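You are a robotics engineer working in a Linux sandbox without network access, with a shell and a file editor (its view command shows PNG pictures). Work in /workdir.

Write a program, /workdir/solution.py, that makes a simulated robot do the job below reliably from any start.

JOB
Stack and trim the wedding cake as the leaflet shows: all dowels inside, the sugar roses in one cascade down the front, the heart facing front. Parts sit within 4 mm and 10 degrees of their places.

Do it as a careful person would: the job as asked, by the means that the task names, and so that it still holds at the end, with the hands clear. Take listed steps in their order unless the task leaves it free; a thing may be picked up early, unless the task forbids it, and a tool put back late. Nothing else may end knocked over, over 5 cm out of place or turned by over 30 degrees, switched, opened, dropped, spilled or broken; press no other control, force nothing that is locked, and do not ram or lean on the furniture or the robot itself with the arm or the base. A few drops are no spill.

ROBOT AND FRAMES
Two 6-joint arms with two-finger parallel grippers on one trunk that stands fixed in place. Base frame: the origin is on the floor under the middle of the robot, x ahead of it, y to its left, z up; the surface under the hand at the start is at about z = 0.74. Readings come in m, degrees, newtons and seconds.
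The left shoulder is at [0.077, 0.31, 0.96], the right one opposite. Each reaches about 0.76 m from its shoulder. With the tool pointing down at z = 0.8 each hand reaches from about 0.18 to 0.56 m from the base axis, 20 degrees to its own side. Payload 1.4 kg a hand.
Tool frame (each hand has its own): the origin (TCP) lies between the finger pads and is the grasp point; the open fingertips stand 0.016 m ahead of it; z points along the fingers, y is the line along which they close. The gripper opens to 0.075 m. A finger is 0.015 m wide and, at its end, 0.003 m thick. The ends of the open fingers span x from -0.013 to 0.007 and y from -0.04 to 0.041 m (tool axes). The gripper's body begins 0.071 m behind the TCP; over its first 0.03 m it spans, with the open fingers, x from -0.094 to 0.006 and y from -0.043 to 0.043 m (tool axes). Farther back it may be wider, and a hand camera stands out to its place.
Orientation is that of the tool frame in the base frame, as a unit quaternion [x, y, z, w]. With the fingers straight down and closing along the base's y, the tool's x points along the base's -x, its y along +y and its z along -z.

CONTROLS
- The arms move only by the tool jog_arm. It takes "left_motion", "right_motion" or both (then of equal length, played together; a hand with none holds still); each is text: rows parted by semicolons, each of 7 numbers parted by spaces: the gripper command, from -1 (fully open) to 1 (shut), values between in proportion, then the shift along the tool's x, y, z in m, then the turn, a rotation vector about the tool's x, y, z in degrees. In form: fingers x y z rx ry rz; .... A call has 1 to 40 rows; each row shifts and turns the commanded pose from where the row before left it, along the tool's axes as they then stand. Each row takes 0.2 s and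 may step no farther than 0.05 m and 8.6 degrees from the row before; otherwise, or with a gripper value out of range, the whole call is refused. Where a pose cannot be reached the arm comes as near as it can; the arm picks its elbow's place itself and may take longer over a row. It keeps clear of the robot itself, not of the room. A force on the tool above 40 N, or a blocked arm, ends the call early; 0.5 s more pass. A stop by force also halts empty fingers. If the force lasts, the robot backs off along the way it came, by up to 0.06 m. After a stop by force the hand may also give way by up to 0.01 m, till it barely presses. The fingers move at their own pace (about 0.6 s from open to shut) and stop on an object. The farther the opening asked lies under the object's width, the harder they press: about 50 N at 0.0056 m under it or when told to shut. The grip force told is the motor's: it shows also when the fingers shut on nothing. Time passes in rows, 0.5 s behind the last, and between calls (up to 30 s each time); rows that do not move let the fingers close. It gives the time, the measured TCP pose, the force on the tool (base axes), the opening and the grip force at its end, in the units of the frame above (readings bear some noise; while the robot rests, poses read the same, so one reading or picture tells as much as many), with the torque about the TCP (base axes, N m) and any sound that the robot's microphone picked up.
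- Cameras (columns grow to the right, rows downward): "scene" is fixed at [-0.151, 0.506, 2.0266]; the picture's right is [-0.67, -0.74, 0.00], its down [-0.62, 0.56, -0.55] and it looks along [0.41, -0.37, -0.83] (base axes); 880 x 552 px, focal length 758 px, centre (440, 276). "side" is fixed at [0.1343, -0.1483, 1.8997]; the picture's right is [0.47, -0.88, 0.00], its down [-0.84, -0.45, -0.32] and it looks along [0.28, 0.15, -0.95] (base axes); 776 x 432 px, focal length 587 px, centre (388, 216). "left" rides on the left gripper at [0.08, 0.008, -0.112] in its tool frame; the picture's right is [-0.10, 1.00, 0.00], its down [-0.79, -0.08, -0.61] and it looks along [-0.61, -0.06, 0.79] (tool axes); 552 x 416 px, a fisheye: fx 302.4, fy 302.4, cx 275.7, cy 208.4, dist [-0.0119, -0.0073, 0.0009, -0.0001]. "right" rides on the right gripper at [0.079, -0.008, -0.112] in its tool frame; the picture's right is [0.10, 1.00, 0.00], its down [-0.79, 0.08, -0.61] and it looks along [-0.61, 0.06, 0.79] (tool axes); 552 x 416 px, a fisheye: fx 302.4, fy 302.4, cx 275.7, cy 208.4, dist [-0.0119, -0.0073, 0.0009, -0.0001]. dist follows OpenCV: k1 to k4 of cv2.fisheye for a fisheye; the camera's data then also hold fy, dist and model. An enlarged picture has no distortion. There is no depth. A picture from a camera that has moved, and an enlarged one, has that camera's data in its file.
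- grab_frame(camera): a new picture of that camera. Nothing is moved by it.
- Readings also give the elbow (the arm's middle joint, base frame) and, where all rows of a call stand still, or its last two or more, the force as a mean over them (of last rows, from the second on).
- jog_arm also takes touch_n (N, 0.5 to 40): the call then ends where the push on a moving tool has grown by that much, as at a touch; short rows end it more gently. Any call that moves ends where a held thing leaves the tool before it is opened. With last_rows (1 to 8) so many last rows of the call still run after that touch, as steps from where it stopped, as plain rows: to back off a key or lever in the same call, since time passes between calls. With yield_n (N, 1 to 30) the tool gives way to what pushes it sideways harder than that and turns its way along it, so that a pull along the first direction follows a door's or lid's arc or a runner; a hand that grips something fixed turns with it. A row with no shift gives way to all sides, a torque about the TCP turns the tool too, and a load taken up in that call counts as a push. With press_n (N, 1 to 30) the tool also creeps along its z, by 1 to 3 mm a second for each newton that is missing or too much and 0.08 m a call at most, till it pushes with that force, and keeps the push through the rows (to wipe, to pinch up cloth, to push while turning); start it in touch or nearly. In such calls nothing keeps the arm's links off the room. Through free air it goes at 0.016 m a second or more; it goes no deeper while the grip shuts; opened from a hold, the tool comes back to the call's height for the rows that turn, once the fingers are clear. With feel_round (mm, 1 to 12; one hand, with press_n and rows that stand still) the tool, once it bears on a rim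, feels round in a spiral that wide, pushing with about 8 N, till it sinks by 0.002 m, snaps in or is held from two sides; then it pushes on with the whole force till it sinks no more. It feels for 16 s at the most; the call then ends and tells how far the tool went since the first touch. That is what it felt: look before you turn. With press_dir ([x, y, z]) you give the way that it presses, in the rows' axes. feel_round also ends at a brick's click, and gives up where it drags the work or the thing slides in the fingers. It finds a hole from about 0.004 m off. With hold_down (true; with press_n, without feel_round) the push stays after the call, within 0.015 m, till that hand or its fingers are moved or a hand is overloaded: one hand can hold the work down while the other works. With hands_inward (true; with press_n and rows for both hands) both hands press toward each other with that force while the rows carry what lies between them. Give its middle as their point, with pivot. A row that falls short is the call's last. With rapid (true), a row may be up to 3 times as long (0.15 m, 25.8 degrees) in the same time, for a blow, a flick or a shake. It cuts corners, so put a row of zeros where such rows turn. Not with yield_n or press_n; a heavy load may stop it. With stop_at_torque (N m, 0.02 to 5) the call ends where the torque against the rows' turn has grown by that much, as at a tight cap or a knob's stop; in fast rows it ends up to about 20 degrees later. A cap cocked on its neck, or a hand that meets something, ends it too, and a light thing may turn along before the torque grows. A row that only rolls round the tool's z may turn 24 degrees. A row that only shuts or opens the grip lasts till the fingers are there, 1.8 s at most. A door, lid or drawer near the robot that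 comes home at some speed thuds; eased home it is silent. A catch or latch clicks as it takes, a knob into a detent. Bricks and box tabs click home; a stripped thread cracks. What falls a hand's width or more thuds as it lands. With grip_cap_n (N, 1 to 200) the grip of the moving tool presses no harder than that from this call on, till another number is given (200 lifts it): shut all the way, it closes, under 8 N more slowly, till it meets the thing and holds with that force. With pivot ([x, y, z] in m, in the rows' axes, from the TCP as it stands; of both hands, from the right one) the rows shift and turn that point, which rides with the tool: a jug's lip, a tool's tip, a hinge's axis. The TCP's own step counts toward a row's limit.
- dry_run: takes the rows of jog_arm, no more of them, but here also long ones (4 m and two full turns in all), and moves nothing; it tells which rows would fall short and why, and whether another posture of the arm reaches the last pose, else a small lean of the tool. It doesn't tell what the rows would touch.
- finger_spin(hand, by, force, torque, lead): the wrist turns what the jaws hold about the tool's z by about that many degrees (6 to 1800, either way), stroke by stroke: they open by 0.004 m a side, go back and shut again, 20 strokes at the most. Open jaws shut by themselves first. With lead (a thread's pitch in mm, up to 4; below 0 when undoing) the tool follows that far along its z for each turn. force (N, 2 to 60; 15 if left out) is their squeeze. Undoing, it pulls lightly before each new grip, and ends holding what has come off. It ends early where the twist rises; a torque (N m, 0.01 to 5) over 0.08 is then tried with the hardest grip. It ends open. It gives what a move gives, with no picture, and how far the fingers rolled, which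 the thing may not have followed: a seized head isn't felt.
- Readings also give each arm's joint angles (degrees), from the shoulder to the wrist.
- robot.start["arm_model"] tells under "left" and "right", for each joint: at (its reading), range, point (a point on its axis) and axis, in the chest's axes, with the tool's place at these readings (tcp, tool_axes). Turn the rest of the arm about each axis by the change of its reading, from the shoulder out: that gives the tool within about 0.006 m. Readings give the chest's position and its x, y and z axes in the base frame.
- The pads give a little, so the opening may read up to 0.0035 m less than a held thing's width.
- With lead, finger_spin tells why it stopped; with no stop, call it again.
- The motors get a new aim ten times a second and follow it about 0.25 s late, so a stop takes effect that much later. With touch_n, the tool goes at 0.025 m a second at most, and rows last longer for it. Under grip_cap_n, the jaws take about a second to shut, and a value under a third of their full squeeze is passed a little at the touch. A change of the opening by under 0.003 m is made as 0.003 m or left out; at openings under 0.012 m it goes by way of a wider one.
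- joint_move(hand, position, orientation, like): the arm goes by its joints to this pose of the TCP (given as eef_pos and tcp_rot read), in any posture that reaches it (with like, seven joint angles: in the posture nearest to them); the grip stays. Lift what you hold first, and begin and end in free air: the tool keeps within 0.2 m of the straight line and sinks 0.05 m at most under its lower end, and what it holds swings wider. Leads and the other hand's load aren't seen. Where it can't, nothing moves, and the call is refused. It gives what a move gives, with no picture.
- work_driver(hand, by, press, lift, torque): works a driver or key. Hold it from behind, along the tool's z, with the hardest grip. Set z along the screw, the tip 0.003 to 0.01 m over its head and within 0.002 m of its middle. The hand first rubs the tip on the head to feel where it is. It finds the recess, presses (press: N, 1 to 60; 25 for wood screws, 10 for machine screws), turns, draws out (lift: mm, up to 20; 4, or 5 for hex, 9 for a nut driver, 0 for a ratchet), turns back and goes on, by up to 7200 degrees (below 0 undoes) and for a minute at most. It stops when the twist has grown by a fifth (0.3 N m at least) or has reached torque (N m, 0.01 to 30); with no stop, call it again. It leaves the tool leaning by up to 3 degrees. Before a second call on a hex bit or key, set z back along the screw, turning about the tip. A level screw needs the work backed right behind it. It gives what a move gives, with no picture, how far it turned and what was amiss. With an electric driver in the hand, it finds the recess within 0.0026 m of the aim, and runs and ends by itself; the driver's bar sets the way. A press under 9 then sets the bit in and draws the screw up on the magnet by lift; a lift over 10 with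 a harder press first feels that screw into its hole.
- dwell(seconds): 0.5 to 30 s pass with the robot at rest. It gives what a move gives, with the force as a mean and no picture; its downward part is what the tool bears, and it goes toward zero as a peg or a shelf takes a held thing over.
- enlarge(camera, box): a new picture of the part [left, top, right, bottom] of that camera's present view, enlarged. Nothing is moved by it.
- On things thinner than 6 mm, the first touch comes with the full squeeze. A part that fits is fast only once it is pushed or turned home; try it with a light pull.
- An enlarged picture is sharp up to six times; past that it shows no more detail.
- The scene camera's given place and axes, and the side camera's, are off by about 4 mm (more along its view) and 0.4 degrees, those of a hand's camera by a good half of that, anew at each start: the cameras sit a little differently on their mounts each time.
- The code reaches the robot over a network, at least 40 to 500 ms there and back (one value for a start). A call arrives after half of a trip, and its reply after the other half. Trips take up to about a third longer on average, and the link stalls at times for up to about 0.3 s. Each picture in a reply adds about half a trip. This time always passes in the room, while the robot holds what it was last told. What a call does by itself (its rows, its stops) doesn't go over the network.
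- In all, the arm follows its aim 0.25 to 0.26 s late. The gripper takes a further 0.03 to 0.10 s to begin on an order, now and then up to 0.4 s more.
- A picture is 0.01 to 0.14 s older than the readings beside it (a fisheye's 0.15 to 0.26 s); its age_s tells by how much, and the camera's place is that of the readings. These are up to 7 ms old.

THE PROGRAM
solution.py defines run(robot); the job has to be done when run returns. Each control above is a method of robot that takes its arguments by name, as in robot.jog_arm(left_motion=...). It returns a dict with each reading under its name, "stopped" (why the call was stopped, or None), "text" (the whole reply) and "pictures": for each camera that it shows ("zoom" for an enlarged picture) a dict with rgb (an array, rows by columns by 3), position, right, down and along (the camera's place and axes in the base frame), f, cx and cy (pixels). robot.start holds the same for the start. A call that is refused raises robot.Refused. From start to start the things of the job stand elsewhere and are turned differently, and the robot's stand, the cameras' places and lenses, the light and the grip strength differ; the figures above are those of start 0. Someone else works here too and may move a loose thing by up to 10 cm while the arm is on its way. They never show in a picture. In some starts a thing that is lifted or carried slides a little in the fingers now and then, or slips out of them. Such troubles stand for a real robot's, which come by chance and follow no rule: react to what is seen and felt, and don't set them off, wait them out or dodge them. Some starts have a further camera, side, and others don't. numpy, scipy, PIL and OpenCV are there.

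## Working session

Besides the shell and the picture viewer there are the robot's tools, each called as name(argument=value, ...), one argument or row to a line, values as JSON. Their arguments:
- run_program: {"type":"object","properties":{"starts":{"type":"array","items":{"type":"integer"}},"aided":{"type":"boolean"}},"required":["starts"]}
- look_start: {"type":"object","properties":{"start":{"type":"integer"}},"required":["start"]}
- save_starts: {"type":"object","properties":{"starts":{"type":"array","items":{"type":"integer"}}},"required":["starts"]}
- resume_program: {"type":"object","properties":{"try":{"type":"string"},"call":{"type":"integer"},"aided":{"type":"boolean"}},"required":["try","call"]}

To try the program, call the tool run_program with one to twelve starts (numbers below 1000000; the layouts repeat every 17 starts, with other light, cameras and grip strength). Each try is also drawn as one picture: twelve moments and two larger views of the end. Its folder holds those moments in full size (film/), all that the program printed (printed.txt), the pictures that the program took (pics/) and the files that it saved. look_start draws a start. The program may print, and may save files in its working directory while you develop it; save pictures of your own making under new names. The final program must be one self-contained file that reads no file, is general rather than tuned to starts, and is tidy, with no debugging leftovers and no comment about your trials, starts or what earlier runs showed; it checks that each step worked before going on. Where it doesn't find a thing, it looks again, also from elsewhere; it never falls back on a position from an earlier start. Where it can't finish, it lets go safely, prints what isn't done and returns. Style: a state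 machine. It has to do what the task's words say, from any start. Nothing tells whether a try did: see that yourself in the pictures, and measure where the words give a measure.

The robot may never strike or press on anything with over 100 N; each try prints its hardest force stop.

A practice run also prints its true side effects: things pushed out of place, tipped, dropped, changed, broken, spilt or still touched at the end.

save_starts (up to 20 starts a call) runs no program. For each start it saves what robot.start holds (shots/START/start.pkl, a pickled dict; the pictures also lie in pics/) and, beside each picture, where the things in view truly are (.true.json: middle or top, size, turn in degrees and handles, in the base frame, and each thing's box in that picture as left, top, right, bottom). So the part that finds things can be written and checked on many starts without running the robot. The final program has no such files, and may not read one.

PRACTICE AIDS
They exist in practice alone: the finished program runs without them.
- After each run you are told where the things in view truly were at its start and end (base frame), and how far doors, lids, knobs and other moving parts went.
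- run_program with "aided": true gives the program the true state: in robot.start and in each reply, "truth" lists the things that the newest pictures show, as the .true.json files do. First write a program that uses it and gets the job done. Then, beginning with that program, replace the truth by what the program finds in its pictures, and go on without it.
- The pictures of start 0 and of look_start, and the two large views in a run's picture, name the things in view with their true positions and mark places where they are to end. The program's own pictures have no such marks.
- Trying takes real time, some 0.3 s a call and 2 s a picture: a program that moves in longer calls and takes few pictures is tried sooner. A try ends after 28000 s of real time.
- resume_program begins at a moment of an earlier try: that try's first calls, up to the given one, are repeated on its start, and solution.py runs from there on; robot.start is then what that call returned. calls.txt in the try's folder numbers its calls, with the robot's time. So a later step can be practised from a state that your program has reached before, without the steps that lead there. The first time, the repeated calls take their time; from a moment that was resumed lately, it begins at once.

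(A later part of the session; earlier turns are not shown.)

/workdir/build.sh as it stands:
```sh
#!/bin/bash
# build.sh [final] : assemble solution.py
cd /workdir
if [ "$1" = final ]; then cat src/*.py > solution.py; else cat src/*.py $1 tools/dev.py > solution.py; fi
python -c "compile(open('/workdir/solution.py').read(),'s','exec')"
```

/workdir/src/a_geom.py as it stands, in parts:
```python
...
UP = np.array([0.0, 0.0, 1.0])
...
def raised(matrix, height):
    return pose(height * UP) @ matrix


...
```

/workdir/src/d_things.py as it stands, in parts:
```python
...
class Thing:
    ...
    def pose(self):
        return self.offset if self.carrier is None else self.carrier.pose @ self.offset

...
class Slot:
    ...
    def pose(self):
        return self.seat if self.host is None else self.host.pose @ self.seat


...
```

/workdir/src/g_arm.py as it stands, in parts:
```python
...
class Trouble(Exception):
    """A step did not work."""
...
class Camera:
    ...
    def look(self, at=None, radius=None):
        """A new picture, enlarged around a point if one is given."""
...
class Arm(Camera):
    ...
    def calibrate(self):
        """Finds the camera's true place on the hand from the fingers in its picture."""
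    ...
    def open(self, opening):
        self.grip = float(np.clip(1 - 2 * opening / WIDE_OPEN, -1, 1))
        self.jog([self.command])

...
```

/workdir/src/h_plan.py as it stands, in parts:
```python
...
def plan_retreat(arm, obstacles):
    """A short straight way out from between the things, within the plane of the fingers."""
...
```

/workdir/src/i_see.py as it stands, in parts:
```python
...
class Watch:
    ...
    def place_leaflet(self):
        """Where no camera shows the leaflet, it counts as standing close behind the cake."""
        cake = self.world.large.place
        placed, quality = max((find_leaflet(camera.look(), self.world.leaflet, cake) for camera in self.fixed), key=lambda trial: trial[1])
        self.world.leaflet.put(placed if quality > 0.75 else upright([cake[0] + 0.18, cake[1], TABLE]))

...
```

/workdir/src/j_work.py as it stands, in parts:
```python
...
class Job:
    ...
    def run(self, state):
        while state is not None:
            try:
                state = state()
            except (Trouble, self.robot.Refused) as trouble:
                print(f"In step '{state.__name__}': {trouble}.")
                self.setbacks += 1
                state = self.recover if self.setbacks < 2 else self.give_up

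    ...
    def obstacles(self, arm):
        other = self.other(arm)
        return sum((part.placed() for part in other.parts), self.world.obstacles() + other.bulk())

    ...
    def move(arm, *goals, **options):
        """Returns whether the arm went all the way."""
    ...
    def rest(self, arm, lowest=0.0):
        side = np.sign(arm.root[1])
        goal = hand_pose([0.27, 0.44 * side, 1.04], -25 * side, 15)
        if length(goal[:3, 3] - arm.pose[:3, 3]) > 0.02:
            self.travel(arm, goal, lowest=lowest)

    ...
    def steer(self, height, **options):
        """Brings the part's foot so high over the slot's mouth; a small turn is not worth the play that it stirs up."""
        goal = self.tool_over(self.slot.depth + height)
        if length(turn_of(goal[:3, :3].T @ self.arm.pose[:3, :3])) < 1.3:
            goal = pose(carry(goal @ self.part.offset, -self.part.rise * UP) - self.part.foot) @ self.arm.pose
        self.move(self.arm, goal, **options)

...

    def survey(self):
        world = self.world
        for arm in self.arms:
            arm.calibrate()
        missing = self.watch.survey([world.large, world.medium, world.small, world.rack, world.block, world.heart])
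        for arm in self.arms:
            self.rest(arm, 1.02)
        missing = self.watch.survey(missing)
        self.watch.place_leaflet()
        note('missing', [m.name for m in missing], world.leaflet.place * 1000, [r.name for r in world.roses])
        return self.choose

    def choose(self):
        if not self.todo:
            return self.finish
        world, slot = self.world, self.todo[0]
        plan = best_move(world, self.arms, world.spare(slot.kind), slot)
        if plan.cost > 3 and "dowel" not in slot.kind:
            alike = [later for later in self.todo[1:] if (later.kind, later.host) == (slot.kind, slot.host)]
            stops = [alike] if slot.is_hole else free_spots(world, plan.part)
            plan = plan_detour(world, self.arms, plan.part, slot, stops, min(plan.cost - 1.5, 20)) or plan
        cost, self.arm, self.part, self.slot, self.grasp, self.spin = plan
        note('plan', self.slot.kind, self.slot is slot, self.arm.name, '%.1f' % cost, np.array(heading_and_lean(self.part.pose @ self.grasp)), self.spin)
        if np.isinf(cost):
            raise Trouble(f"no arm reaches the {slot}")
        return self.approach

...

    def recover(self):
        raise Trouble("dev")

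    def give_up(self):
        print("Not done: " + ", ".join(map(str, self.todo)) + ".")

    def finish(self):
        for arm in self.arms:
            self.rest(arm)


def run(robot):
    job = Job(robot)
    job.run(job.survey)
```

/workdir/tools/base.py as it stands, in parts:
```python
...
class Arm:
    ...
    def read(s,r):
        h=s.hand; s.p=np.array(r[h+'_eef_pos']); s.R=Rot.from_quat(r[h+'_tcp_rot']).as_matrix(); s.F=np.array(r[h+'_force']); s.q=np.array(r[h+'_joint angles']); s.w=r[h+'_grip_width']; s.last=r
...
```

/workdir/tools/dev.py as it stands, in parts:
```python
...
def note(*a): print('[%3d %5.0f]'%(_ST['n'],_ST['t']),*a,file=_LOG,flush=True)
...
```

View /workdir/runs/026_start6/film.png

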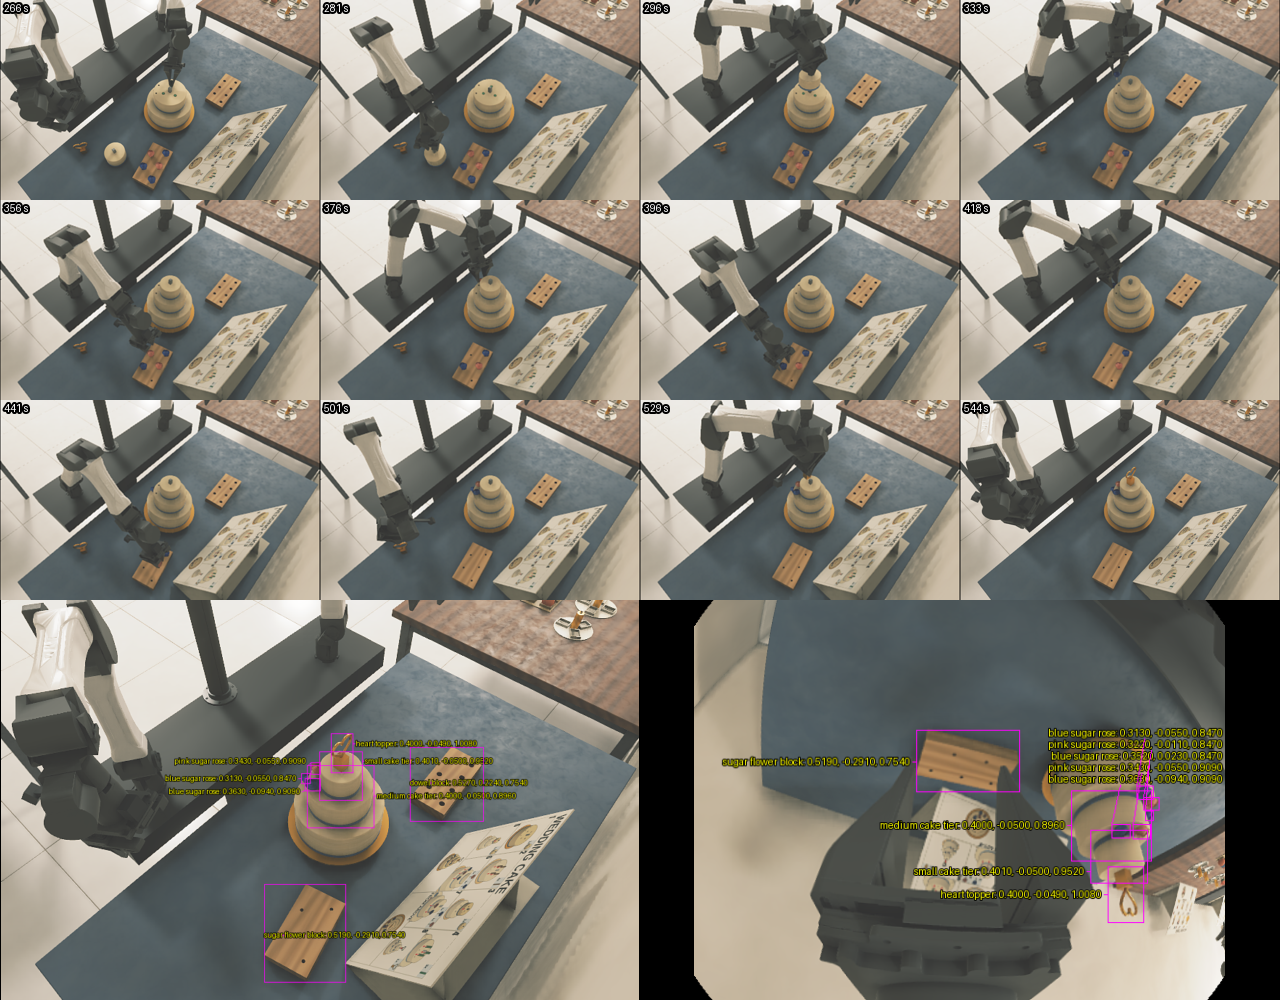

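```bash
cd /workdir && python - <<'EOF'
s=open('src/j_work.py').read()
s=s.replace("state = self.recover if self.setbacks < 2 else self.give_up","state = self.recover if self.setbacks < 4 else self.give_up")
s=s.replace("self.arm.pose[:3, :3])) < 1.3:","self.arm.pose[:3, :3])) < 2.2:")
old=s[s.index("    def recover(self):"):s.index("    def give_up")]
new='''    def recover(self):
        arm, part = self.arm, self.part
        if arm is None:
            return self.survey
        if part.carrier is arm and arm.opening > 0.5 * part.hold.width:
            self.move(arm, raised(arm.pose, 0.03), pace=0.01, free=False)
            return self.set_down if self.slot.host is None else self.carry
        if part.carrier is arm:
            for camera in self.watch.fixed + self.arms: camera.look()
            for camera in self.watch.fixed: camera.look(part.place * [1, 1, 0] + 0.77 * UP, 0.15)
            note('LOST', part.name, part.place * 1000)
            return self.give_up
        arm.open(max(arm.opening, part.hold.opening))
        self.move(arm, plan_retreat(arm, self.obstacles(arm)), pace=0.015)
        return self.survey

'''
s=s.replace(old,new)
old=s[s.index("    def survey(self):"):s.index("    def choose")]
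new='''    def prepare(self):
        for arm in self.arms:
            arm.calibrate()
        world = self.world
        self.watch.survey([world.large, world.medium, world.small, world.rack, world.block, world.heart])
        return self.survey

    def survey(self):
        world = self.world
        for arm in self.arms:
            self.rest(arm, 1.02)
        loose = [thing for thing in (world.medium, world.small, world.rack, world.block, world.heart) if thing.carrier is None]
        missing = self.watch.survey([thing for thing in (world.large, *loose) if thing.offset is None or (self.setbacks and thing is not world.large)])
        note('missing', [m.name for m in missing])
        if missing:
            raise Trouble("not found: " + ", ".join(thing.name for thing in missing))
        if world.leaflet.offset is None:
            self.watch.place_leaflet()
        note('leaflet', world.leaflet.place * 1000, [r.name for r in world.roses])
        return self.choose

'''
s=s.replace(old,new)
s=s.replace("job.run(job.survey)","job.run(job.prepare)")
open('src/j_work.py','w').write(s)
EOF
./build.sh
```

```text
(no output)
```

run_program(
  starts=[102,103,104,105,106,107],
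)

```text
start 102: the program ran to its end; ended at 267 s after 229 calls; force stops 0; side effects: none; picture: runs/027_start102/film.png
truly, at the start (base frame, m): long dowel middle [0.578, 0.251, 0.786], turned -82.0 degrees; long dowel middle [0.585, 0.202, 0.786], turned -82.0 degrees; long dowel middle [0.592, 0.152, 0.786], turned -82.0 degrees; long dowel middle [0.599, 0.103, 0.786], turned -82.0 degrees; medium cake tier middle [0.388, 0.21, 0.786], turned 90.0 degrees; short dowel middle [0.532, 0.219, 0.777], turned -82.0 degrees; short dowel middle [0.539, 0.17, 0.777], turned -82.0 degrees; short dowel middle [0.546, 0.12, 0.777], turned -82.0 degrees; small cake tier middle [0.375, -0.352, 0.78], turned -147.0 degrees; blue sugar rose middle [0.599, -0.29, 0.775], turned -96.0 degrees; pink sugar rose middle [0.592, -0.349, 0.775], turned -96.0 degrees; blue sugar rose middle [0.586, -0.409, 0.775], turned -96.0 degrees; pink sugar rose middle [0.542, -0.314, 0.775], turned -96.0 degrees; blue sugar rose middle [0.535, -0.373, 0.775], turned -96.0 degrees; heart topper middle [0.457, -0.537, 0.78], turned 138.0 degrees; sugar flower block middle [0.565, -0.346, 0.754], turned -96.0 degrees
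truly, at the end (base frame, m): medium cake tier middle [0.427, -0.099, 0.907], turned -99.0 degrees; short dowel middle [0.532, 0.219, 0.777], turned -82.0 degrees; short dowel middle [0.539, 0.17, 0.777], turned -82.0 degrees; short dowel middle [0.546, 0.12, 0.777], turned -82.0 degrees; small cake tier middle [0.375, -0.352, 0.78], turned -147.0 degrees; blue sugar rose middle [0.599, -0.29, 0.775], turned -96.0 degrees; pink sugar rose middle [0.592, -0.349, 0.775], turned -96.0 degrees; blue sugar rose middle [0.586, -0.409, 0.775], turned -96.0 degrees; pink sugar rose middle [0.542, -0.314, 0.775], turned -96.0 degrees; blue sugar rose middle [0.535, -0.373, 0.775], turned -96.0 degrees; heart topper middle [0.457, -0.537, 0.78], turned 138.0 degrees; large cake tier middle [0.45, -0.1, 0.803], turned -90.0 degrees; sugar flower block middle [0.565, -0.346, 0.754], turned -96.0 degrees; leaflet middle [0.773, -0.201, 0.873], turned -81.0 degrees; dowel block middle [0.564, 0.173, 0.754], turned -82.0 degrees
In step 'align': the medium tier has slipped out of the fingers.
Not done: medium tier on the large tier, short dowel on the medium tier, short dowel on the medium tier, short dowel on the medium tier, small tier on the medium tier, blue rose on the large tier, pink rose on the large tier, blue rose on the large tier, pink rose on the medium tier, blue rose on the medium tier, heart on the small tier.

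start 103: the program ran to its end; ended at 156 s after 159 calls; force stops 0; side effects: none; picture: runs/027_start103/film.png
truly, at the start (base frame, m): long dowel middle [0.52, 0.478, 0.786], turned -85.0 degrees; long dowel middle [0.524, 0.428, 0.786], turned -85.0 degrees; long dowel middle [0.528, 0.378, 0.786], turned -85.0 degrees; long dowel middle [0.532, 0.328, 0.786], turned -85.0 degrees; medium cake tier middle [0.319, 0.457, 0.786], turned -129.0 degrees; short dowel middle [0.472, 0.449, 0.777], turned -85.0 degrees; short dowel middle [0.476, 0.399, 0.777], turned -85.0 degrees; short dowel middle [0.481, 0.349, 0.777], turned -85.0 degrees; small cake tier middle [0.381, -0.116, 0.78], turned -17.0 degrees; blue sugar rose middle [0.54, -0.088, 0.775], turned -92.0 degrees; pink sugar rose middle [0.538, -0.148, 0.775], turned -92.0 degrees; blue sugar rose middle [0.535, -0.208, 0.775], turned -92.0 degrees; pink sugar rose middle [0.485, -0.116, 0.775], turned -92.0 degrees; blue sugar rose middle [0.482, -0.176, 0.775], turned -92.0 degrees; heart topper middle [0.539, -0.322, 0.78], turned 102.0 degrees; sugar flower block middle [0.511, -0.147, 0.754], turned -92.0 degrees
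truly, at the end (base frame, m): long dowel middle [0.367, 0.133, 0.812], turned -138.0 degrees; long dowel middle [0.433, 0.067, 0.812], turned -137.0 degrees; long dowel middle [0.432, 0.133, 0.812], turned -109.0 degrees; long dowel middle [0.367, 0.068, 0.812], turned -134.0 degrees; medium cake tier middle [0.337, 0.339, 0.786], turned -113.0 degrees; short dowel middle [0.472, 0.449, 0.777], turned -85.0 degrees; short dowel middle [0.476, 0.399, 0.777], turned -85.0 degrees; short dowel middle [0.48, 0.349, 0.777], turned -85.0 degrees; small cake tier middle [0.381, -0.116, 0.78], turned -17.0 degrees; blue sugar rose middle [0.54, -0.088, 0.775], turned -92.0 degrees; pink sugar rose middle [0.538, -0.148, 0.775], turned -92.0 degrees; blue sugar rose middle [0.535, -0.208, 0.775], turned -92.0 degrees; pink sugar rose middle [0.485, -0.116, 0.775], turned -92.0 degrees; blue sugar rose middle [0.482, -0.176, 0.775], turned -92.0 degrees; heart topper middle [0.539, -0.322, 0.78], turned 102.0 degrees; large cake tier middle [0.4, 0.1, 0.81], turned -90.0 degrees
In step 'carry': the medium tier has slipped out of the fingers.
Not done: medium tier on the large tier, short dowel on the medium tier, short dowel on the medium tier, short dowel on the medium tier, small tier on the medium tier, blue rose on the large tier, pink rose on the large tier, blue rose on the large tier, pink rose on the medium tier, blue rose on the medium tier, heart on the small tier.

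start 104: the program ran to its end; ended at 182 s after 164 calls; force stops 0; side effects: none; picture: runs/027_start104/film.png
truly, at the start (base frame, m): long dowel middle [0.616, 0.224, 0.786], turned -100.0 degrees; long dowel middle [0.607, 0.175, 0.786], turned -100.0 degrees; long dowel middle [0.598, 0.126, 0.786], turned -100.0 degrees; long dowel middle [0.589, 0.077, 0.786], turned -100.0 degrees; medium cake tier middle [0.36, 0.12, 0.786], turned -84.0 degrees; short dowel middle [0.562, 0.208, 0.777], turned -100.0 degrees; short dowel middle [0.554, 0.159, 0.777], turned -100.0 degrees; short dowel middle [0.545, 0.11, 0.777], turned -100.0 degrees; small cake tier middle [0.315, -0.431, 0.78], turned -31.0 degrees; blue sugar rose middle [0.529, -0.319, 0.775], turned -115.0 degrees; pink sugar rose middle [0.504, -0.373, 0.775], turned -115.0 degrees; blue sugar rose middle [0.478, -0.427, 0.775], turned -115.0 degrees; pink sugar rose middle [0.468, -0.323, 0.775], turned -115.0 degrees; blue sugar rose middle [0.442, -0.377, 0.775], turned -115.0 degrees; heart topper middle [0.588, -0.499, 0.78], turned 169.0 degrees; large cake tier middle [0.45, -0.1, 0.81], turned -90.0 degrees
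truly, at the end (base frame, m): long dowel middle [0.419, -0.133, 0.809], turned -139.0 degrees; long dowel middle [0.483, -0.132, 0.809], turned -134.0 degrees; long dowel middle [0.483, -0.068, 0.809], turned -119.0 degrees; medium cake tier middle [0.358, -0.099, 0.886], turned -86.0 degrees; short dowel middle [0.563, 0.208, 0.777], turned -100.0 degrees; short dowel middle [0.554, 0.159, 0.777], turned -100.0 degrees; short dowel middle [0.545, 0.11, 0.777], turned -100.0 degrees; small cake tier middle [0.315, -0.431, 0.78], turned -31.0 degrees; blue sugar rose middle [0.529, -0.319, 0.775], turned -115.0 degrees; pink sugar rose middle [0.504, -0.373, 0.775], turned -115.0 degrees; blue sugar rose middle [0.478, -0.427, 0.775], turned -115.0 degrees; pink sugar rose middle [0.468, -0.323, 0.775], turned -115.0 degrees; blue sugar rose middle [0.442, -0.377, 0.775], turned -115.0 degrees; heart topper middle [0.588, -0.499, 0.78], turned 169.0 degrees; large cake tier middle [0.451, -0.1, 0.804], turned -90.0 degrees; dowel block middle [0.578, 0.155, 0.754], turned -100.0 degrees
In step 'carry': the large tier is not where it was.
In step 'recover': the medium tier has slipped out of the fingers.
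Not done: medium tier on the large tier, short dowel on the medium tier, short dowel on the medium tier, short dowel on the medium tier, small tier on the medium tier, blue rose on the large tier, pink rose on the large tier, blue rose on the large tier, pink rose on the medium tier, blue rose on the medium tier, heart on the small tier.

start 105: the program ran to its end; ended at 562 s after 382 calls; force stops 0; side effects: tier top on the floor; picture: runs/027_start105/film.png
truly, at the start (base frame, m): long dowel middle [0.512, 0.267, 0.786], turned -76.0 degrees; long dowel middle [0.524, 0.219, 0.786], turned -76.0 degrees; long dowel middle [0.535, 0.17, 0.786], turned -76.0 degrees; long dowel middle [0.547, 0.122, 0.786], turned -76.0 degrees; medium cake tier middle [0.3, 0.215, 0.786], turned 161.0 degrees; short dowel middle [0.469, 0.231, 0.777], turned -76.0 degrees; short dowel middle [0.481, 0.183, 0.777], turned -76.0 degrees; short dowel middle [0.493, 0.134, 0.777], turned -76.0 degrees; small cake tier middle [0.364, -0.358, 0.78], turned 102.0 degrees; blue sugar rose middle [0.545, -0.265, 0.775], turned -81.0 degrees; pink sugar rose middle [0.555, -0.324, 0.775], turned -81.0 degrees; blue sugar rose middle [0.565, -0.383, 0.775], turned -81.0 degrees; pink sugar rose middle [0.497, -0.303, 0.775], turned -81.0 degrees; blue sugar rose middle [0.507, -0.362, 0.775], turned -81.0 degrees; heart topper middle [0.504, -0.502, 0.78], turned -68.0 degrees; sugar flower block middle [0.528, -0.328, 0.754], turned -81.0 degrees
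truly, at the end (base frame, m): medium cake tier middle [0.4, -0.1, 0.896], turned -90.0 degrees; short dowel middle [0.37, -0.094, 0.918], turned -26.0 degrees; short dowel middle [0.429, -0.1, 0.883], turned -85.0 degrees; short dowel middle [0.385, -0.125, 0.883], turned -63.0 degrees; blue sugar rose middle [0.545, -0.265, 0.775], turned -81.0 degrees; pink sugar rose middle [0.555, -0.324, 0.775], turned -81.0 degrees; blue sugar rose middle [0.565, -0.383, 0.775], turned -81.0 degrees; pink sugar rose middle [0.497, -0.303, 0.775], turned -81.0 degrees; blue sugar rose middle [0.507, -0.362, 0.775], turned -81.0 degrees; heart topper middle [0.504, -0.502, 0.78], turned -68.0 degrees; large cake tier middle [0.4, -0.099, 0.81], turned -90.0 degrees; leaflet middle [0.709, -0.113, 0.873], turned -89.0 degrees; sugar flower block middle [0.528, -0.328, 0.754], turned -81.0 degrees; dowel block middle [0.503, 0.187, 0.754], turned -77.0 degrees
In step 'align': the small tier is not seen in the fingers.
In step 'recover': the small tier has slipped out of the fingers.
Not done: small tier on the medium tier, blue rose on the large tier, pink rose on the large tier, blue rose on the large tier, pink rose on the medium tier, blue rose on the medium tier, heart on the small tier.

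start 106: the program ran to its end; ended at 716 s after 706 calls; force stops 0; side effects: none; picture: runs/027_start106/film.png
truly, at the start (base frame, m): long dowel middle [0.618, 0.209, 0.786], turned -101.0 degrees; long dowel middle [0.609, 0.16, 0.786], turned -101.0 degrees; long dowel middle [0.6, 0.111, 0.786], turned -101.0 degrees; long dowel middle [0.591, 0.062, 0.786], turned -101.0 degrees; medium cake tier middle [0.323, 0.122, 0.786], turned -16.0 degrees; short dowel middle [0.565, 0.194, 0.777], turned -101.0 degrees; short dowel middle [0.555, 0.144, 0.777], turned -101.0 degrees; short dowel middle [0.546, 0.095, 0.777], turned -101.0 degrees; small cake tier middle [0.505, -0.52, 0.78], turned -160.0 degrees; blue sugar rose middle [0.447, -0.273, 0.775], turned -99.0 degrees; pink sugar rose middle [0.438, -0.332, 0.775], turned -99.0 degrees; blue sugar rose middle [0.429, -0.392, 0.775], turned -99.0 degrees; pink sugar rose middle [0.389, -0.295, 0.775], turned -99.0 degrees; blue sugar rose middle [0.38, -0.354, 0.775], turned -99.0 degrees; heart topper middle [0.602, -0.362, 0.78], turned -16.0 degrees; sugar flower block middle [0.412, -0.328, 0.754], turned -99.0 degrees
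truly, at the end (base frame, m): medium cake tier middle [0.45, -0.1, 0.896], turned -90.0 degrees; small cake tier middle [0.512, -0.49, 0.78], turned -163.0 degrees; blue sugar rose middle [0.447, -0.273, 0.775], turned -99.0 degrees; pink sugar rose middle [0.438, -0.332, 0.775], turned -99.0 degrees; blue sugar rose middle [0.429, -0.392, 0.775], turned -99.0 degrees; pink sugar rose middle [0.389, -0.295, 0.775], turned -99.0 degrees; blue sugar rose middle [0.38, -0.354, 0.775], turned -99.0 degrees; heart topper middle [0.602, -0.362, 0.78], turned -16.0 degrees; sugar flower block middle [0.412, -0.328, 0.754], turned -99.0 degrees
In step 'carry': the small tier has slipped out of the fingers.
Not done: small tier on the medium tier, blue rose on the large tier, pink rose on the large tier, blue rose on the large tier, pink rose on the medium tier, blue rose on the medium tier, heart on the small tier.

start 107: the program ran to its end; ended at 394 s after 446 calls; force stops 0; side effects: tier top broken; tier top is still touched; picture: runs/027_start107/film.png
truly, at the start (base frame, m): long dowel middle [0.589, 0.253, 0.786], turned -88.0 degrees; long dowel middle [0.59, 0.203, 0.786], turned -88.0 degrees; long dowel middle [0.592, 0.153, 0.786], turned -88.0 degrees; long dowel middle [0.593, 0.103, 0.786], turned -88.0 degrees; medium cake tier middle [0.38, 0.254, 0.786], turned -130.0 degrees; short dowel middle [0.54, 0.227, 0.777], turned -88.0 degrees; short dowel middle [0.541, 0.177, 0.777], turned -88.0 degrees; short dowel middle [0.542, 0.127, 0.777], turned -88.0 degrees; small cake tier middle [0.309, -0.436, 0.78], turned -84.0 degrees; blue sugar rose middle [0.591, -0.295, 0.775], turned -104.0 degrees; pink sugar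 rose middle [0.576, -0.353, 0.775], turned -104.0 degrees; blue sugar rose middle [0.561, -0.411, 0.775], turned -104.0 degrees; pink sugar rose middle [0.531, -0.31, 0.775], turned -104.0 degrees; blue sugar rose middle [0.516, -0.368, 0.775], turned -104.0 degrees; heart topper middle [0.384, -0.337, 0.78], turned -122.0 degrees; sugar flower block middle [0.55, -0.346, 0.754], turned -104.0 degrees
truly, at the end (base frame, m): medium cake tier middle [0.45, -0.1, 0.896], turned -91.0 degrees; short dowel middle [0.478, -0.1, 0.883], turned -106.0 degrees; short dowel middle [0.437, -0.075, 0.883], turned -137.0 degrees; short dowel middle [0.435, -0.124, 0.883], turned -64.0 degrees; small cake tier middle [0.457, -0.1, 1.011], turned -46.0 degrees; blue sugar rose middle [0.591, -0.295, 0.775], turned -104.0 degrees; pink sugar rose middle [0.576, -0.353, 0.775], turned -104.0 degrees; blue sugar rose middle [0.561, -0.411, 0.775], turned -104.0 degrees; pink sugar rose middle [0.531, -0.31, 0.775], turned -104.0 degrees; blue sugar rose middle [0.516, -0.368, 0.775], turned -104.0 degrees; heart topper middle [0.384, -0.337, 0.78], turned -122.0 degrees; large cake tier middle [0.45, -0.1, 0.81], turned -90.0 degrees; leaflet middle [0.769, -0.206, 0.873], turned -88.0 degrees; dowel block middle [0.566, 0.178, 0.754], turned -89.0 degrees; sugar flower block middle [0.55, -0.346, 0.754], turned -104.0 degrees
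In step 'enter': the small tier is not seen in the fingers.
In step 'recover': the small tier has slipped out of the fingers.
Not done: small tier on the medium tier, blue rose on the large tier, pink rose on the large tier, blue rose on the large tier, pink rose on the medium tier, blue rose on the medium tier, heart on the small tier.
```

```bash
cd /workdir && cat > tools/lg.sh <<'EOF'
#!/bin/bash
# lg.sh run from to [grep -v pattern]
f=$(ls -d /workdir/runs/$1)/log.txt
awk -v a=$2 -v b=$3 '{n=substr($0,2,index($0," ")); match($0,/^\[ *[0-9]+/); n=substr($0,2,RLENGTH-1)+0; if(n>=a&&n<=b) print}' $f | grep -v "${4:-XXXX}" | sed 's/  */ /g; s/\[ /[/g; s/ \]/]/g; s/ tier//; s/see_//' | cut -c1-${W:-150}
EOF
chmod +x tools/lg.sh; for s in 102 103 104 105 106 107; do echo "== $s"; grep -h "plan\|PRINT In\|STOP\|SOUND\|SLID\|LOST" runs/027_start$s/log.txt | grep -v "plan long" | sed 's/  */ /g' | cut -c1-130; done
```

```text
== 102
[143 168] plan medium tier False left 0.6 [45.1 28. ] 0
[161 200] plan medium tier True left 0.5 [27.1 40. ] 0
[176 225] SLID 0.33167082294264344 0.9390739236393176
[223 265] STOP stopped in row 3 (left hand): the held thing left the tool; the commanded pose is now the measured one
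[223 265] PRINT In step 'align': the medium tier has slipped out of the fingers.
[229 265] LOST medium tier [ 458.5 -112. 955.1]
== 103
[139 136] plan medium tier True left 2.0 [ 6.5 32. ] 0
[152 152] SLID 0.3274687854710557 0.9710184929616339
[153 155] STOP stopped in row 12 (left hand): the held thing left the tool; the commanded pose is now the measured one
[153 155] SOUND ['heard: thud']
[153 155] PRINT In step 'carry': the medium tier has slipped out of the fingers.
[159 155] LOST medium tier [ 362.9 296.4 1008. ]
== 104
[136 144] plan medium tier True right 0.0 [51.6 32. ] 0
[139 153] plan medium tier True right 0.0 [52.6 32. ] 0
[152 169] SLID 0.49679039910689365 0.9796926454445664
[154 173] SLID 0.24012074643249173 0.9461218115564812
[155 175] STOP stopped in row 1 (right hand): the held thing left the tool; the commanded pose is now the measured one
[157 179] PRINT In step 'carry': the large tier is not where it was.
[158 181] PRINT In step 'recover': the medium tier has slipped out of the fingers.
[164 181] LOST medium tier [ 449.5 -101.3 983.9]
== 105
[135 190] plan medium tier False left 0.5 [-64.1 28. ] 0
[153 223] plan medium tier True right 0.2 [26.6 32. ] 0
[208 301] plan short dowel True left 1.7 [-16.5 36. ] 0
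[231 339] SLID 0.7184466019417476 0.8865979381443299
[241 352] plan short dowel True right 1.3 [43.2 40. ] 30
[270 403] plan short dowel True left 1.2 [-6.5 40. ] -40
[297 444] SLID 0.7866666666666666 0.9285714285714286
[317 470] SLID 0.5978260869565217 0.8584905660377359
[323 477] plan small tier True right 0.1 [-33.4 32. ] 90
[372 550] SLID 0.4847309743092585 0.8001054852320674
[375 554] PRINT In step 'align': the small tier is not seen in the fingers.
[376 558] STOP stopped in row 6 (right hand): the held thing left the tool; the commanded pose is now the measured one
[376 558] SOUND ['heard: thud']
[376 558] PRINT In step 'recover': the small tier has slipped out of the fingers.
[382 558] LOST small tier [ 394.7 -119.7 1024.2]
== 106
[169 178] plan medium tier True right 0.4 [119.2 28. ] 0
[203 224] plan short dowel True right 2.0 [20.2 44. ] 0
[246 272] plan short dowel True right 1.7 [38.8 52. ] 10
[268 299] SLID 0.6534653465346535 0.7878787878787878
[276 306] SLID 0.7435897435897436 0.92
[318 342] SLID 0.7523809523809524 0.9454545454545454
[330 353] plan short dowel True left 1.2 [-11.1 40. ] -60
[353 385] SLID 0.7391304347826086 0.9253731343283582
[355 388] SLID 0.7837837837837838 0.9166666666666666
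[581 591] SLID 0.7830188679245284 0.918918918918919
[585 595] SLID 0.6857142857142857 0.8840579710144928
[587 599] SLID 0.7407407407407407 0.9245283018867925
[675 680] SLID 0.7714285714285715 0.9019607843137255
[685 690] plan small tier True right 0.0 [-25.5 32. ] 90
[700 714] STOP stopped in row 6 (right hand): the held thing left the tool; the commanded pose is now the measured one
[700 714] PRINT In step 'carry': the small tier has slipped out of the fingers.
[706 714] LOST small tier [ 485.7 -519.8 987.8]
== 107
[147 139] plan medium tier True left 1.0 [-84.9 36. ] 0
[189 176] plan short dowel True left 2.0 [-8.6 44. ] -20
[224 211] plan short dowel True right 1.5 [31. 48.] 30
[241 238] SLID 0.6695652173913044 0.875
[249 243] SLID 0.7777777777777778 0.925
[269 258] SLID 0.7641509433962265 0.9537037037037037
[287 271] plan short dowel True left 1.2 [-9.1 40. ] -50
[310 298] SLID 0.6601941747572816 0.8163265306122449
[334 318] plan small tier True right 0.2 [-38.2 28. ] 90
[439 391] PRINT In step 'enter': the small tier is not seen in the fingers.
[440 393] PRINT In step 'recover': the small tier has slipped out of the fingers.
[446 393] LOST small tier [ 458. -93.2 1030. ]
```

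```bash
cd /workdir && tools/lg.sh 027_start103 143 155 register; tools/lg.sh 027_start104 143 158 "register\|==="; tools/lg.sh 027_start102 168 200 "register\|==="
```

```text
[143 142] go left 1 [320.3 458.6 847.] [6.1 32.] err [-2. -1.4 -0.6] 0.6 w 33.7
[145 144] go left 1 [320.3 458.6 829.] [6.1 32.] err [-0.9 -0.5 -1.1] 0.1 w 33.7
[146 144] grasp miss [-2.2 -0.4 -5.6]
[147 145] go left 1 [320.3 458.6 822.] [6.1 32.] err [-0.1 -0.3 0.3] 0.1 w 33.7
[148 145] grasp miss [-0. -0.3 -0.3]
[149 148] close left w 16.0 6.4
[151 152] go left 1 [320.3 458.2 851.1] [6. 31.9] err [-3.6 -2.6 -0.1] 1.0 w 15.0 F [-0.5 0.2 -9.]
[152 152] SLID 0.3274687854710557 0.9710184929616339
[152 152] held medium q 0.97 [3.3 0.3 4.9] [-0.6 -0.8 -0.7] sq 0.877 off [0.4 -0. 25.1] lean 31.0
[152 152] ===== carry
[153 155] STOP stopped in row 12 (left hand): the held thing left the tool; the commanded pose is now the measured one
[153 155] SOUND ['heard: thud']
[153 155] go left 6 [401.5 99.5 992.1] [44.1 31.] err [-39.4 196.6 41.] 21.2 w 0.0
[153 155] PRINT In step 'carry': the medium has slipped out of the fingers.
[153 155] ===== recover
[143 159] go right 1 [416.7 139.9 847.] [52.6 32.] err [-0.8 1.8 2.] 0.2 w 34.1
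[145 160] go right 1 [416.7 139.9 829.] [52.6 32.] err [-1. -0.2 -0.6] 0.1 w 34.1
[146 160] grasp miss [-2.6 0.4 -6.]
[147 162] go right 1 [416.7 139.9 822.] [52.6 32.] err [-0.8 -0.4 -0.9] 0.1 w 34.1
[148 162] grasp miss [1.1 0.2 0.3]
[149 164] close right w 16.1 5.8
[151 169] go right 1 [417.9 139.3 849.7] [52.5 32.2] err [-4.9 -5.4 -8.7] 1.5 w 14.9 F [0.2 0. -7.2]
[152 169] SLID 0.49679039910689365 0.9796926454445664
[152 169] held medium q 0.98 [3.3 -0. 4.4] [-0.5 -1.4 -0.3] sq 0.876 off [0.6 0.6 23.2] lean 30.9
[153 173] go right 6 [445.8 -102.1 990.2] [44.5 30.9] err [-2.7 -1.4 -2.4] 1.0 w 14.9
[154 173] SLID 0.24012074643249173 0.9461218115564812
[154 173] held medium q 0.95 [6.5 0.1 11.9] [-0.6 -1.6 -1.5] sq 0.879 off [0.5 0.5 36.7] lean 29.2
[155 175] STOP stopped in row 1 (right hand): the held thing left the tool; the commanded pose is now the measured one
[156 179] go left 1 [329.4 19.7 973.8] [-50. 45.] err [-1.7 0.3 1.3] 0.1 w 74.9
[157 179] search left large None q 0.22
[157 179] locate TROUBLE the large is not where it was q 0.22 [1.5 0.9 2.] [-0.3 0.5 2.1]
[157 179] PRINT In step 'carry': the large is not where it was.
[158 181] go right 1 [443. -103.5 1017.8] [44.6 29.9] err [5.5 2.1 2.8] 1.8 w 0.0 F [-3.2 -2.5 -2.5]
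[158 181] PRINT In step 'recover': the medium has slipped out of the fingers.
[168 210] grasp miss [-4. 1.8 -4.4]
[169 212] go left 1 [390.7 210.8 822.] [28.1 40.] err [-1.2 1.2 -1.1] 0.5 w 34.1
[170 212] grasp miss [0.8 1.4 0.7]
[171 215] close left w 15.3 5.0
[173 220] go left 1 [390.6 210.8 850.7] [28.3 39.9] err [-4.1 -1.2 -0.1] 1.1 w 14.1 F [0.1 -0.6 -7.]
[174 220] held medium q 0.98 [0.5 0.1 1.1] [0. -1.1 0.5] sq 0.841 off [-0.3 0.2 19.9] lean 38.8
[175 225] go left 6 [450.1 -104.4 986.9] [-44.5 38.8] err [-5.7 2.8 -0.5] 1.5 w 14.1
[176 225] SLID 0.33167082294264344 0.9390739236393176
[176 225] held medium q 0.94 [3.1 -0. 4.3] [0.4 -1.4 0.2] sq 0.846 off [-0.4 0.3 25.2] lean 37.4
[178 230] go right 1 [316.4 -205.2 973.7] [40. 45.] err [1.1 -0.9 1.3] 0.3 w 75.0
[179 230] locate right large q 0.92 [2.9 3.7 -2.7] [0.5 2.3 -0.3] at [450.4 -104.6 850.] -0.0 corr [-1.6 -3.2 4.4] [1.1 -1.4 -1.5]
[180 230] load medium q 0.87 [0.2 0.2 -0.] [-0. 0. -0.1] corr [-6.8 -9. 3.6] [-0.8 -2.5 -1.1]
[181 232] go left 1 [450. -104.3 979.2] [-44.1 37.4] err [-3.4 2.6 0.3] 0.5 w 14.1
[182 232] held medium q 0.96 [1.1 0. 1.1] [0.1 -1.6 0.2] sq 0.847 off [-0.3 0.2 26.7] lean 35.8
[183 232] load medium q 0.80 [1.2 1.2 -0.1] [0.2 -0.1 0.] corr [-5.6 -7.8 3.5] [-1. -2.5 -1.]
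[183 232] miss [-0.7 3.2 10.7] tilt 1.2 yaw -0.4
[184 234] go left 1 [448.5 -103.7 972.7] [-44.3 36.9] err [1.1 0.5 0.5] 0.2 w 14.1
[185 234] held medium q 0.95 [0. -0. 0.6] [0.1 0.8 0.1] sq 0.847 off [-0.6 0.4 27.2] lean 36.6
[186 234] load medium q 0.79 [0.6 0.6 -0.1] [-0.2 0.1 -0.] corr [-4.9 -7.2 3.5] [-0.8 -2.5 -1.1]
[186 234] miss [1.1 1.4 3.9] tilt 0.5 yaw -0.4
[187 237] go left 1 [449.1 -104. 973.2] [-44.2 37.] err [-0.1 1.3 -1.6] 0.8 w 14.1
[188 237] held medium q 0.95 [0.1 -0. 0.3] [0. 0. 0.] sq 0.849 off [-0.6 0.5 27.5] lean 36.6
[189 237] load medium q 0.85 [-0.2 0.3 -0.2] [-0. 0. -0.1] corr [-5.1 -6.9 3.3] [-0.7 -2.6 -1.1]
[189 237] miss [-1.2 2.4 1.9] tilt 0.4 yaw -0.3
[190 239] go left 1 [450. -104.7 973.5] [-44. 36.2] err [-0.3 0.6 1.9] 0.5 w 14.1
[191 239] held medium q 0.94 [0.1 -0. 0.2] [0.1 -0.2 0.1] sq 0.849 off [-0.6 0.5 27.7] lean 36.4
[192 239] load medium q 0.84 [0.2 0.2 0.2] [0.1 0.1 0.4] corr [-5. -6.7 3.5] [-1. -2.4 -1.3]
[192 239] miss [0.5 0.2 5.9] tilt 0.3 yaw -0.2
[193 241] go left 1 [449.3 -104.2 966.7] [-43.8 36.5] err [1.5 -1.1 3.6] 0.7 w 14.0 F [6.8 -5.1 -1.5]
[194 241] held medium q 0.96 [0.2 -0.1 0.4] [0.2 1.4 0.4] sq 0.849 off [-0.7 0.7 28.2] lean 37.8
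[195 241] load medium q 0.86 [0.2 -0.2 -0.8] [0.1 0.1 -0.4] corr [-4.8 -7. 2.7] [-0.7 -2.3 -1.1]
[195 241] miss [0.6 -0.5 -0.7] tilt 0.8 yaw -0.9
[196 244] go left 1 [450.4 -105. 978.2] [-44.1 37.] err [0.2 -0.1 0.4] 0.1 w 14.1 F [-5. 6.1 -7.7]
[197 244] held medium q 0.96 [0.2 0.1 -0.1] [0.2 -0.2 0.1] sq 0.848 off [-0.6 0.5 28.2] lean 37.6
[198 244] load medium q 0.80 [-0.6 -0.2 0.7] [-0.1 -0.2 0.1] corr [-5.4 -7.1 3.4] [-0.8 -2.5 -1.1]
[198 244] miss [0.1 -0.6 9.] tilt 0.3 yaw -1.0
[199 246] go left 1 [449.9 -104.6 974.2] [-44. 37.4] err [0.1 -1.2 0.4] 0.2 w 14.1
[200 246] held medium q 0.95 [0.7 -0. 0.6] [0.2 -0.5 0.4] sq 0.849 off [-0.4 0.3 29.2] lean 37.1
```

```bash
cd /workdir && W=120 tools/lg.sh 027_start107 234 262 "register\|==="; python tools/ov.py 027_start107 4 400 237 239 241 243 245 247 249 251
```

```text
[234 228] grasp miss [3. -0.7 1.]
[235 229] go right 1 [538.4 132. 798.] [30.9 48.] err [0.5 0.9 0.3] 0.3 w 31.6
[236 229] grasp miss [0.6 0.4 1.3]
[237 231] close right w 10.9 24.0
[238 233] go right 1 [539.6 134.7 829.8] [31. 48.5] err [-0.9 -0.5 -5.7] 0.4 w 10.8 F [-0.2 0.3 -2.4]
[239 233] held short dowel q 0.94 [-0.3 0.4 1.] [0.5 -4.2 -0.3] sq 1.000 off [1.4 0.4 52.3] lean 44.3
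[240 238] go right 6 [416.1 -123.6 1009.3] [60.2 44.3] err [0.2 0.2 3.4] 0.3 w 10.8
[241 238] SLID 0.6695652173913044 0.875
[241 238] held short dowel q 0.88 [-2.3 0.3 4.1] [0.4 -0.8 0.1] sq 1.000 off [-1.7 -1.4 52.8] lean 47.7
[242 238] locate right large q 0.95 [3.7 -1.4 0.1] [-3.5 -2.5 -1.4] at [449.5 -99.5 850.] -0.1 corr [-0.1 -7.2 -12.4] [-
[243 240] go right 1 [434.2 -126.7 976.8] [60.4 47.7] err [-0.6 -0.5 -5.] 0.6 w 10.8
[245 240] held short dowel q 0.88 [0.1 -0.1 -0.3] [-0.1 0.1 -0.1] sq 1.000 off [-1.6 -1.2 52.6] lean 47.8
[245 240] miss [-0.4 0.1 7.] tilt 0.8 yaw 0.4
[246 241] go right 1 [434.9 -126. 968.6] [60.7 47.1] err [0.4 -0.1 -0.9] 0.2 w 10.8
[247 241] held short dowel q 0.85 [0.1 -0.2 -0.4] [-0.1 -0. 0.] sq 1.000 off [-1.5 -1.1 52.6] lean 47.7
[247 241] miss [0.2 -0. 3.1] tilt 0.7 yaw 0.3
[248 243] go right 1 [434.9 -126. 956.6] [60.6 47.1] err [1. 0.8 4.1] 0.6 w 10.8 F [0.1 0.1 2.]
[249 243] SLID 0.7777777777777778 0.925
[249 243] held short dowel q 0.93 [-0.9 0.4 1.3] [-0.4 -2.3 0.3] sq 1.000 off [-2.9 -2.6 53.1] lean 45.4
[249 243] miss [3.1 5.1 -4.] tilt 2.3 yaw 0.2
[250 244] go right 1 [433.8 -128.3 973.1] [60.4 45.4] err [-0. -0.6 2.1] 0.4 w 10.8 F [-0.7 -1.1 -2.7]
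[251 244] held short dowel q 0.91 [0.3 -0.1 -0.6] [0.3 2. -0.3] sq 1.000 off [-2.3 -2.2 52.9] lean 47.4
[251 244] miss [-1.1 -4. 9.5] tilt 1.8 yaw -0.2
[252 246] go right 1 [434.6 -126.1 969.] [60.2 45.7] err [0.1 -0.2 0.2] 0.3 w 10.8
[253 246] held short dowel q 0.90 [0.3 0. -0.5] [0.4 2. -0.3] sq 1.000 off [-2.3 -2.3 52.9] lean 47.4
[253 246] miss [0.7 -0.3 4.8] tilt 1.8 yaw -0.2
[254 247] go right 1 [434.1 -126.1 969.] [60.2 45.8] err [0.6 -0.1 1.8] 0.3 w 10.8
[255 247] held short dowel q 0.91 [0.3 0. -0.6] [0.3 1.9 -0.3] sq 1.000 off [-2.3 -2.3 52.9] lean 47.3
[255 247] miss [0.9 -0. 4.8] tilt 1.7 yaw -0.3
[256 249] go right 1 [434.1 -126.2 957.] [60.1 45.9] err [3. 2.1 4.] 1.0 w 10.8 F [0.9 0.3 3.5]
[257 249] held short dowel q 0.94 [0. -0. -0.6] [-0.2 0.6 0.2] sq 1.000 off [-2.5 -2.3 52.7] lean 46.0
[257 249] miss [3.9 4.4 -2.6] tilt 1.1 yaw 0.0
[258 251] go right 1 [433.2 -128.4 972.6] [60.3 47.] err [-0.6 1. -0.2] 0.2 w 10.8 F [-0.1 1.8 -2.]
[259 251] held short dowel q 0.90 [1. -0.1 0.6] [-0.2 1.6 0.3] sq 1.000 off [-2.7 -2.4 54.2] lean 47.0
[259 251] miss [-1.6 1.1 5.1] tilt 0.3 yaw -0.3
[260 252] go right 1 [433.6 -127.9 970.2] [60.1 47.] err [-1.2 0.4 -1.4] 0.4 w 10.8
[261 252] held short dowel q 0.87 [1.2 -0. 0.4] [-0.2 1.3 0.2] sq 1.000 off [-2.5 -2.3 54.2] lean 46.7
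[261 252] miss [-1.3 0.9 3.3] tilt 0.2 yaw -0.1
[262 253] go right 1 [433.9 -128. 970.2] [60.3 46.9] err [-1. 0.7 -1.] 0.1 w 10.8
```

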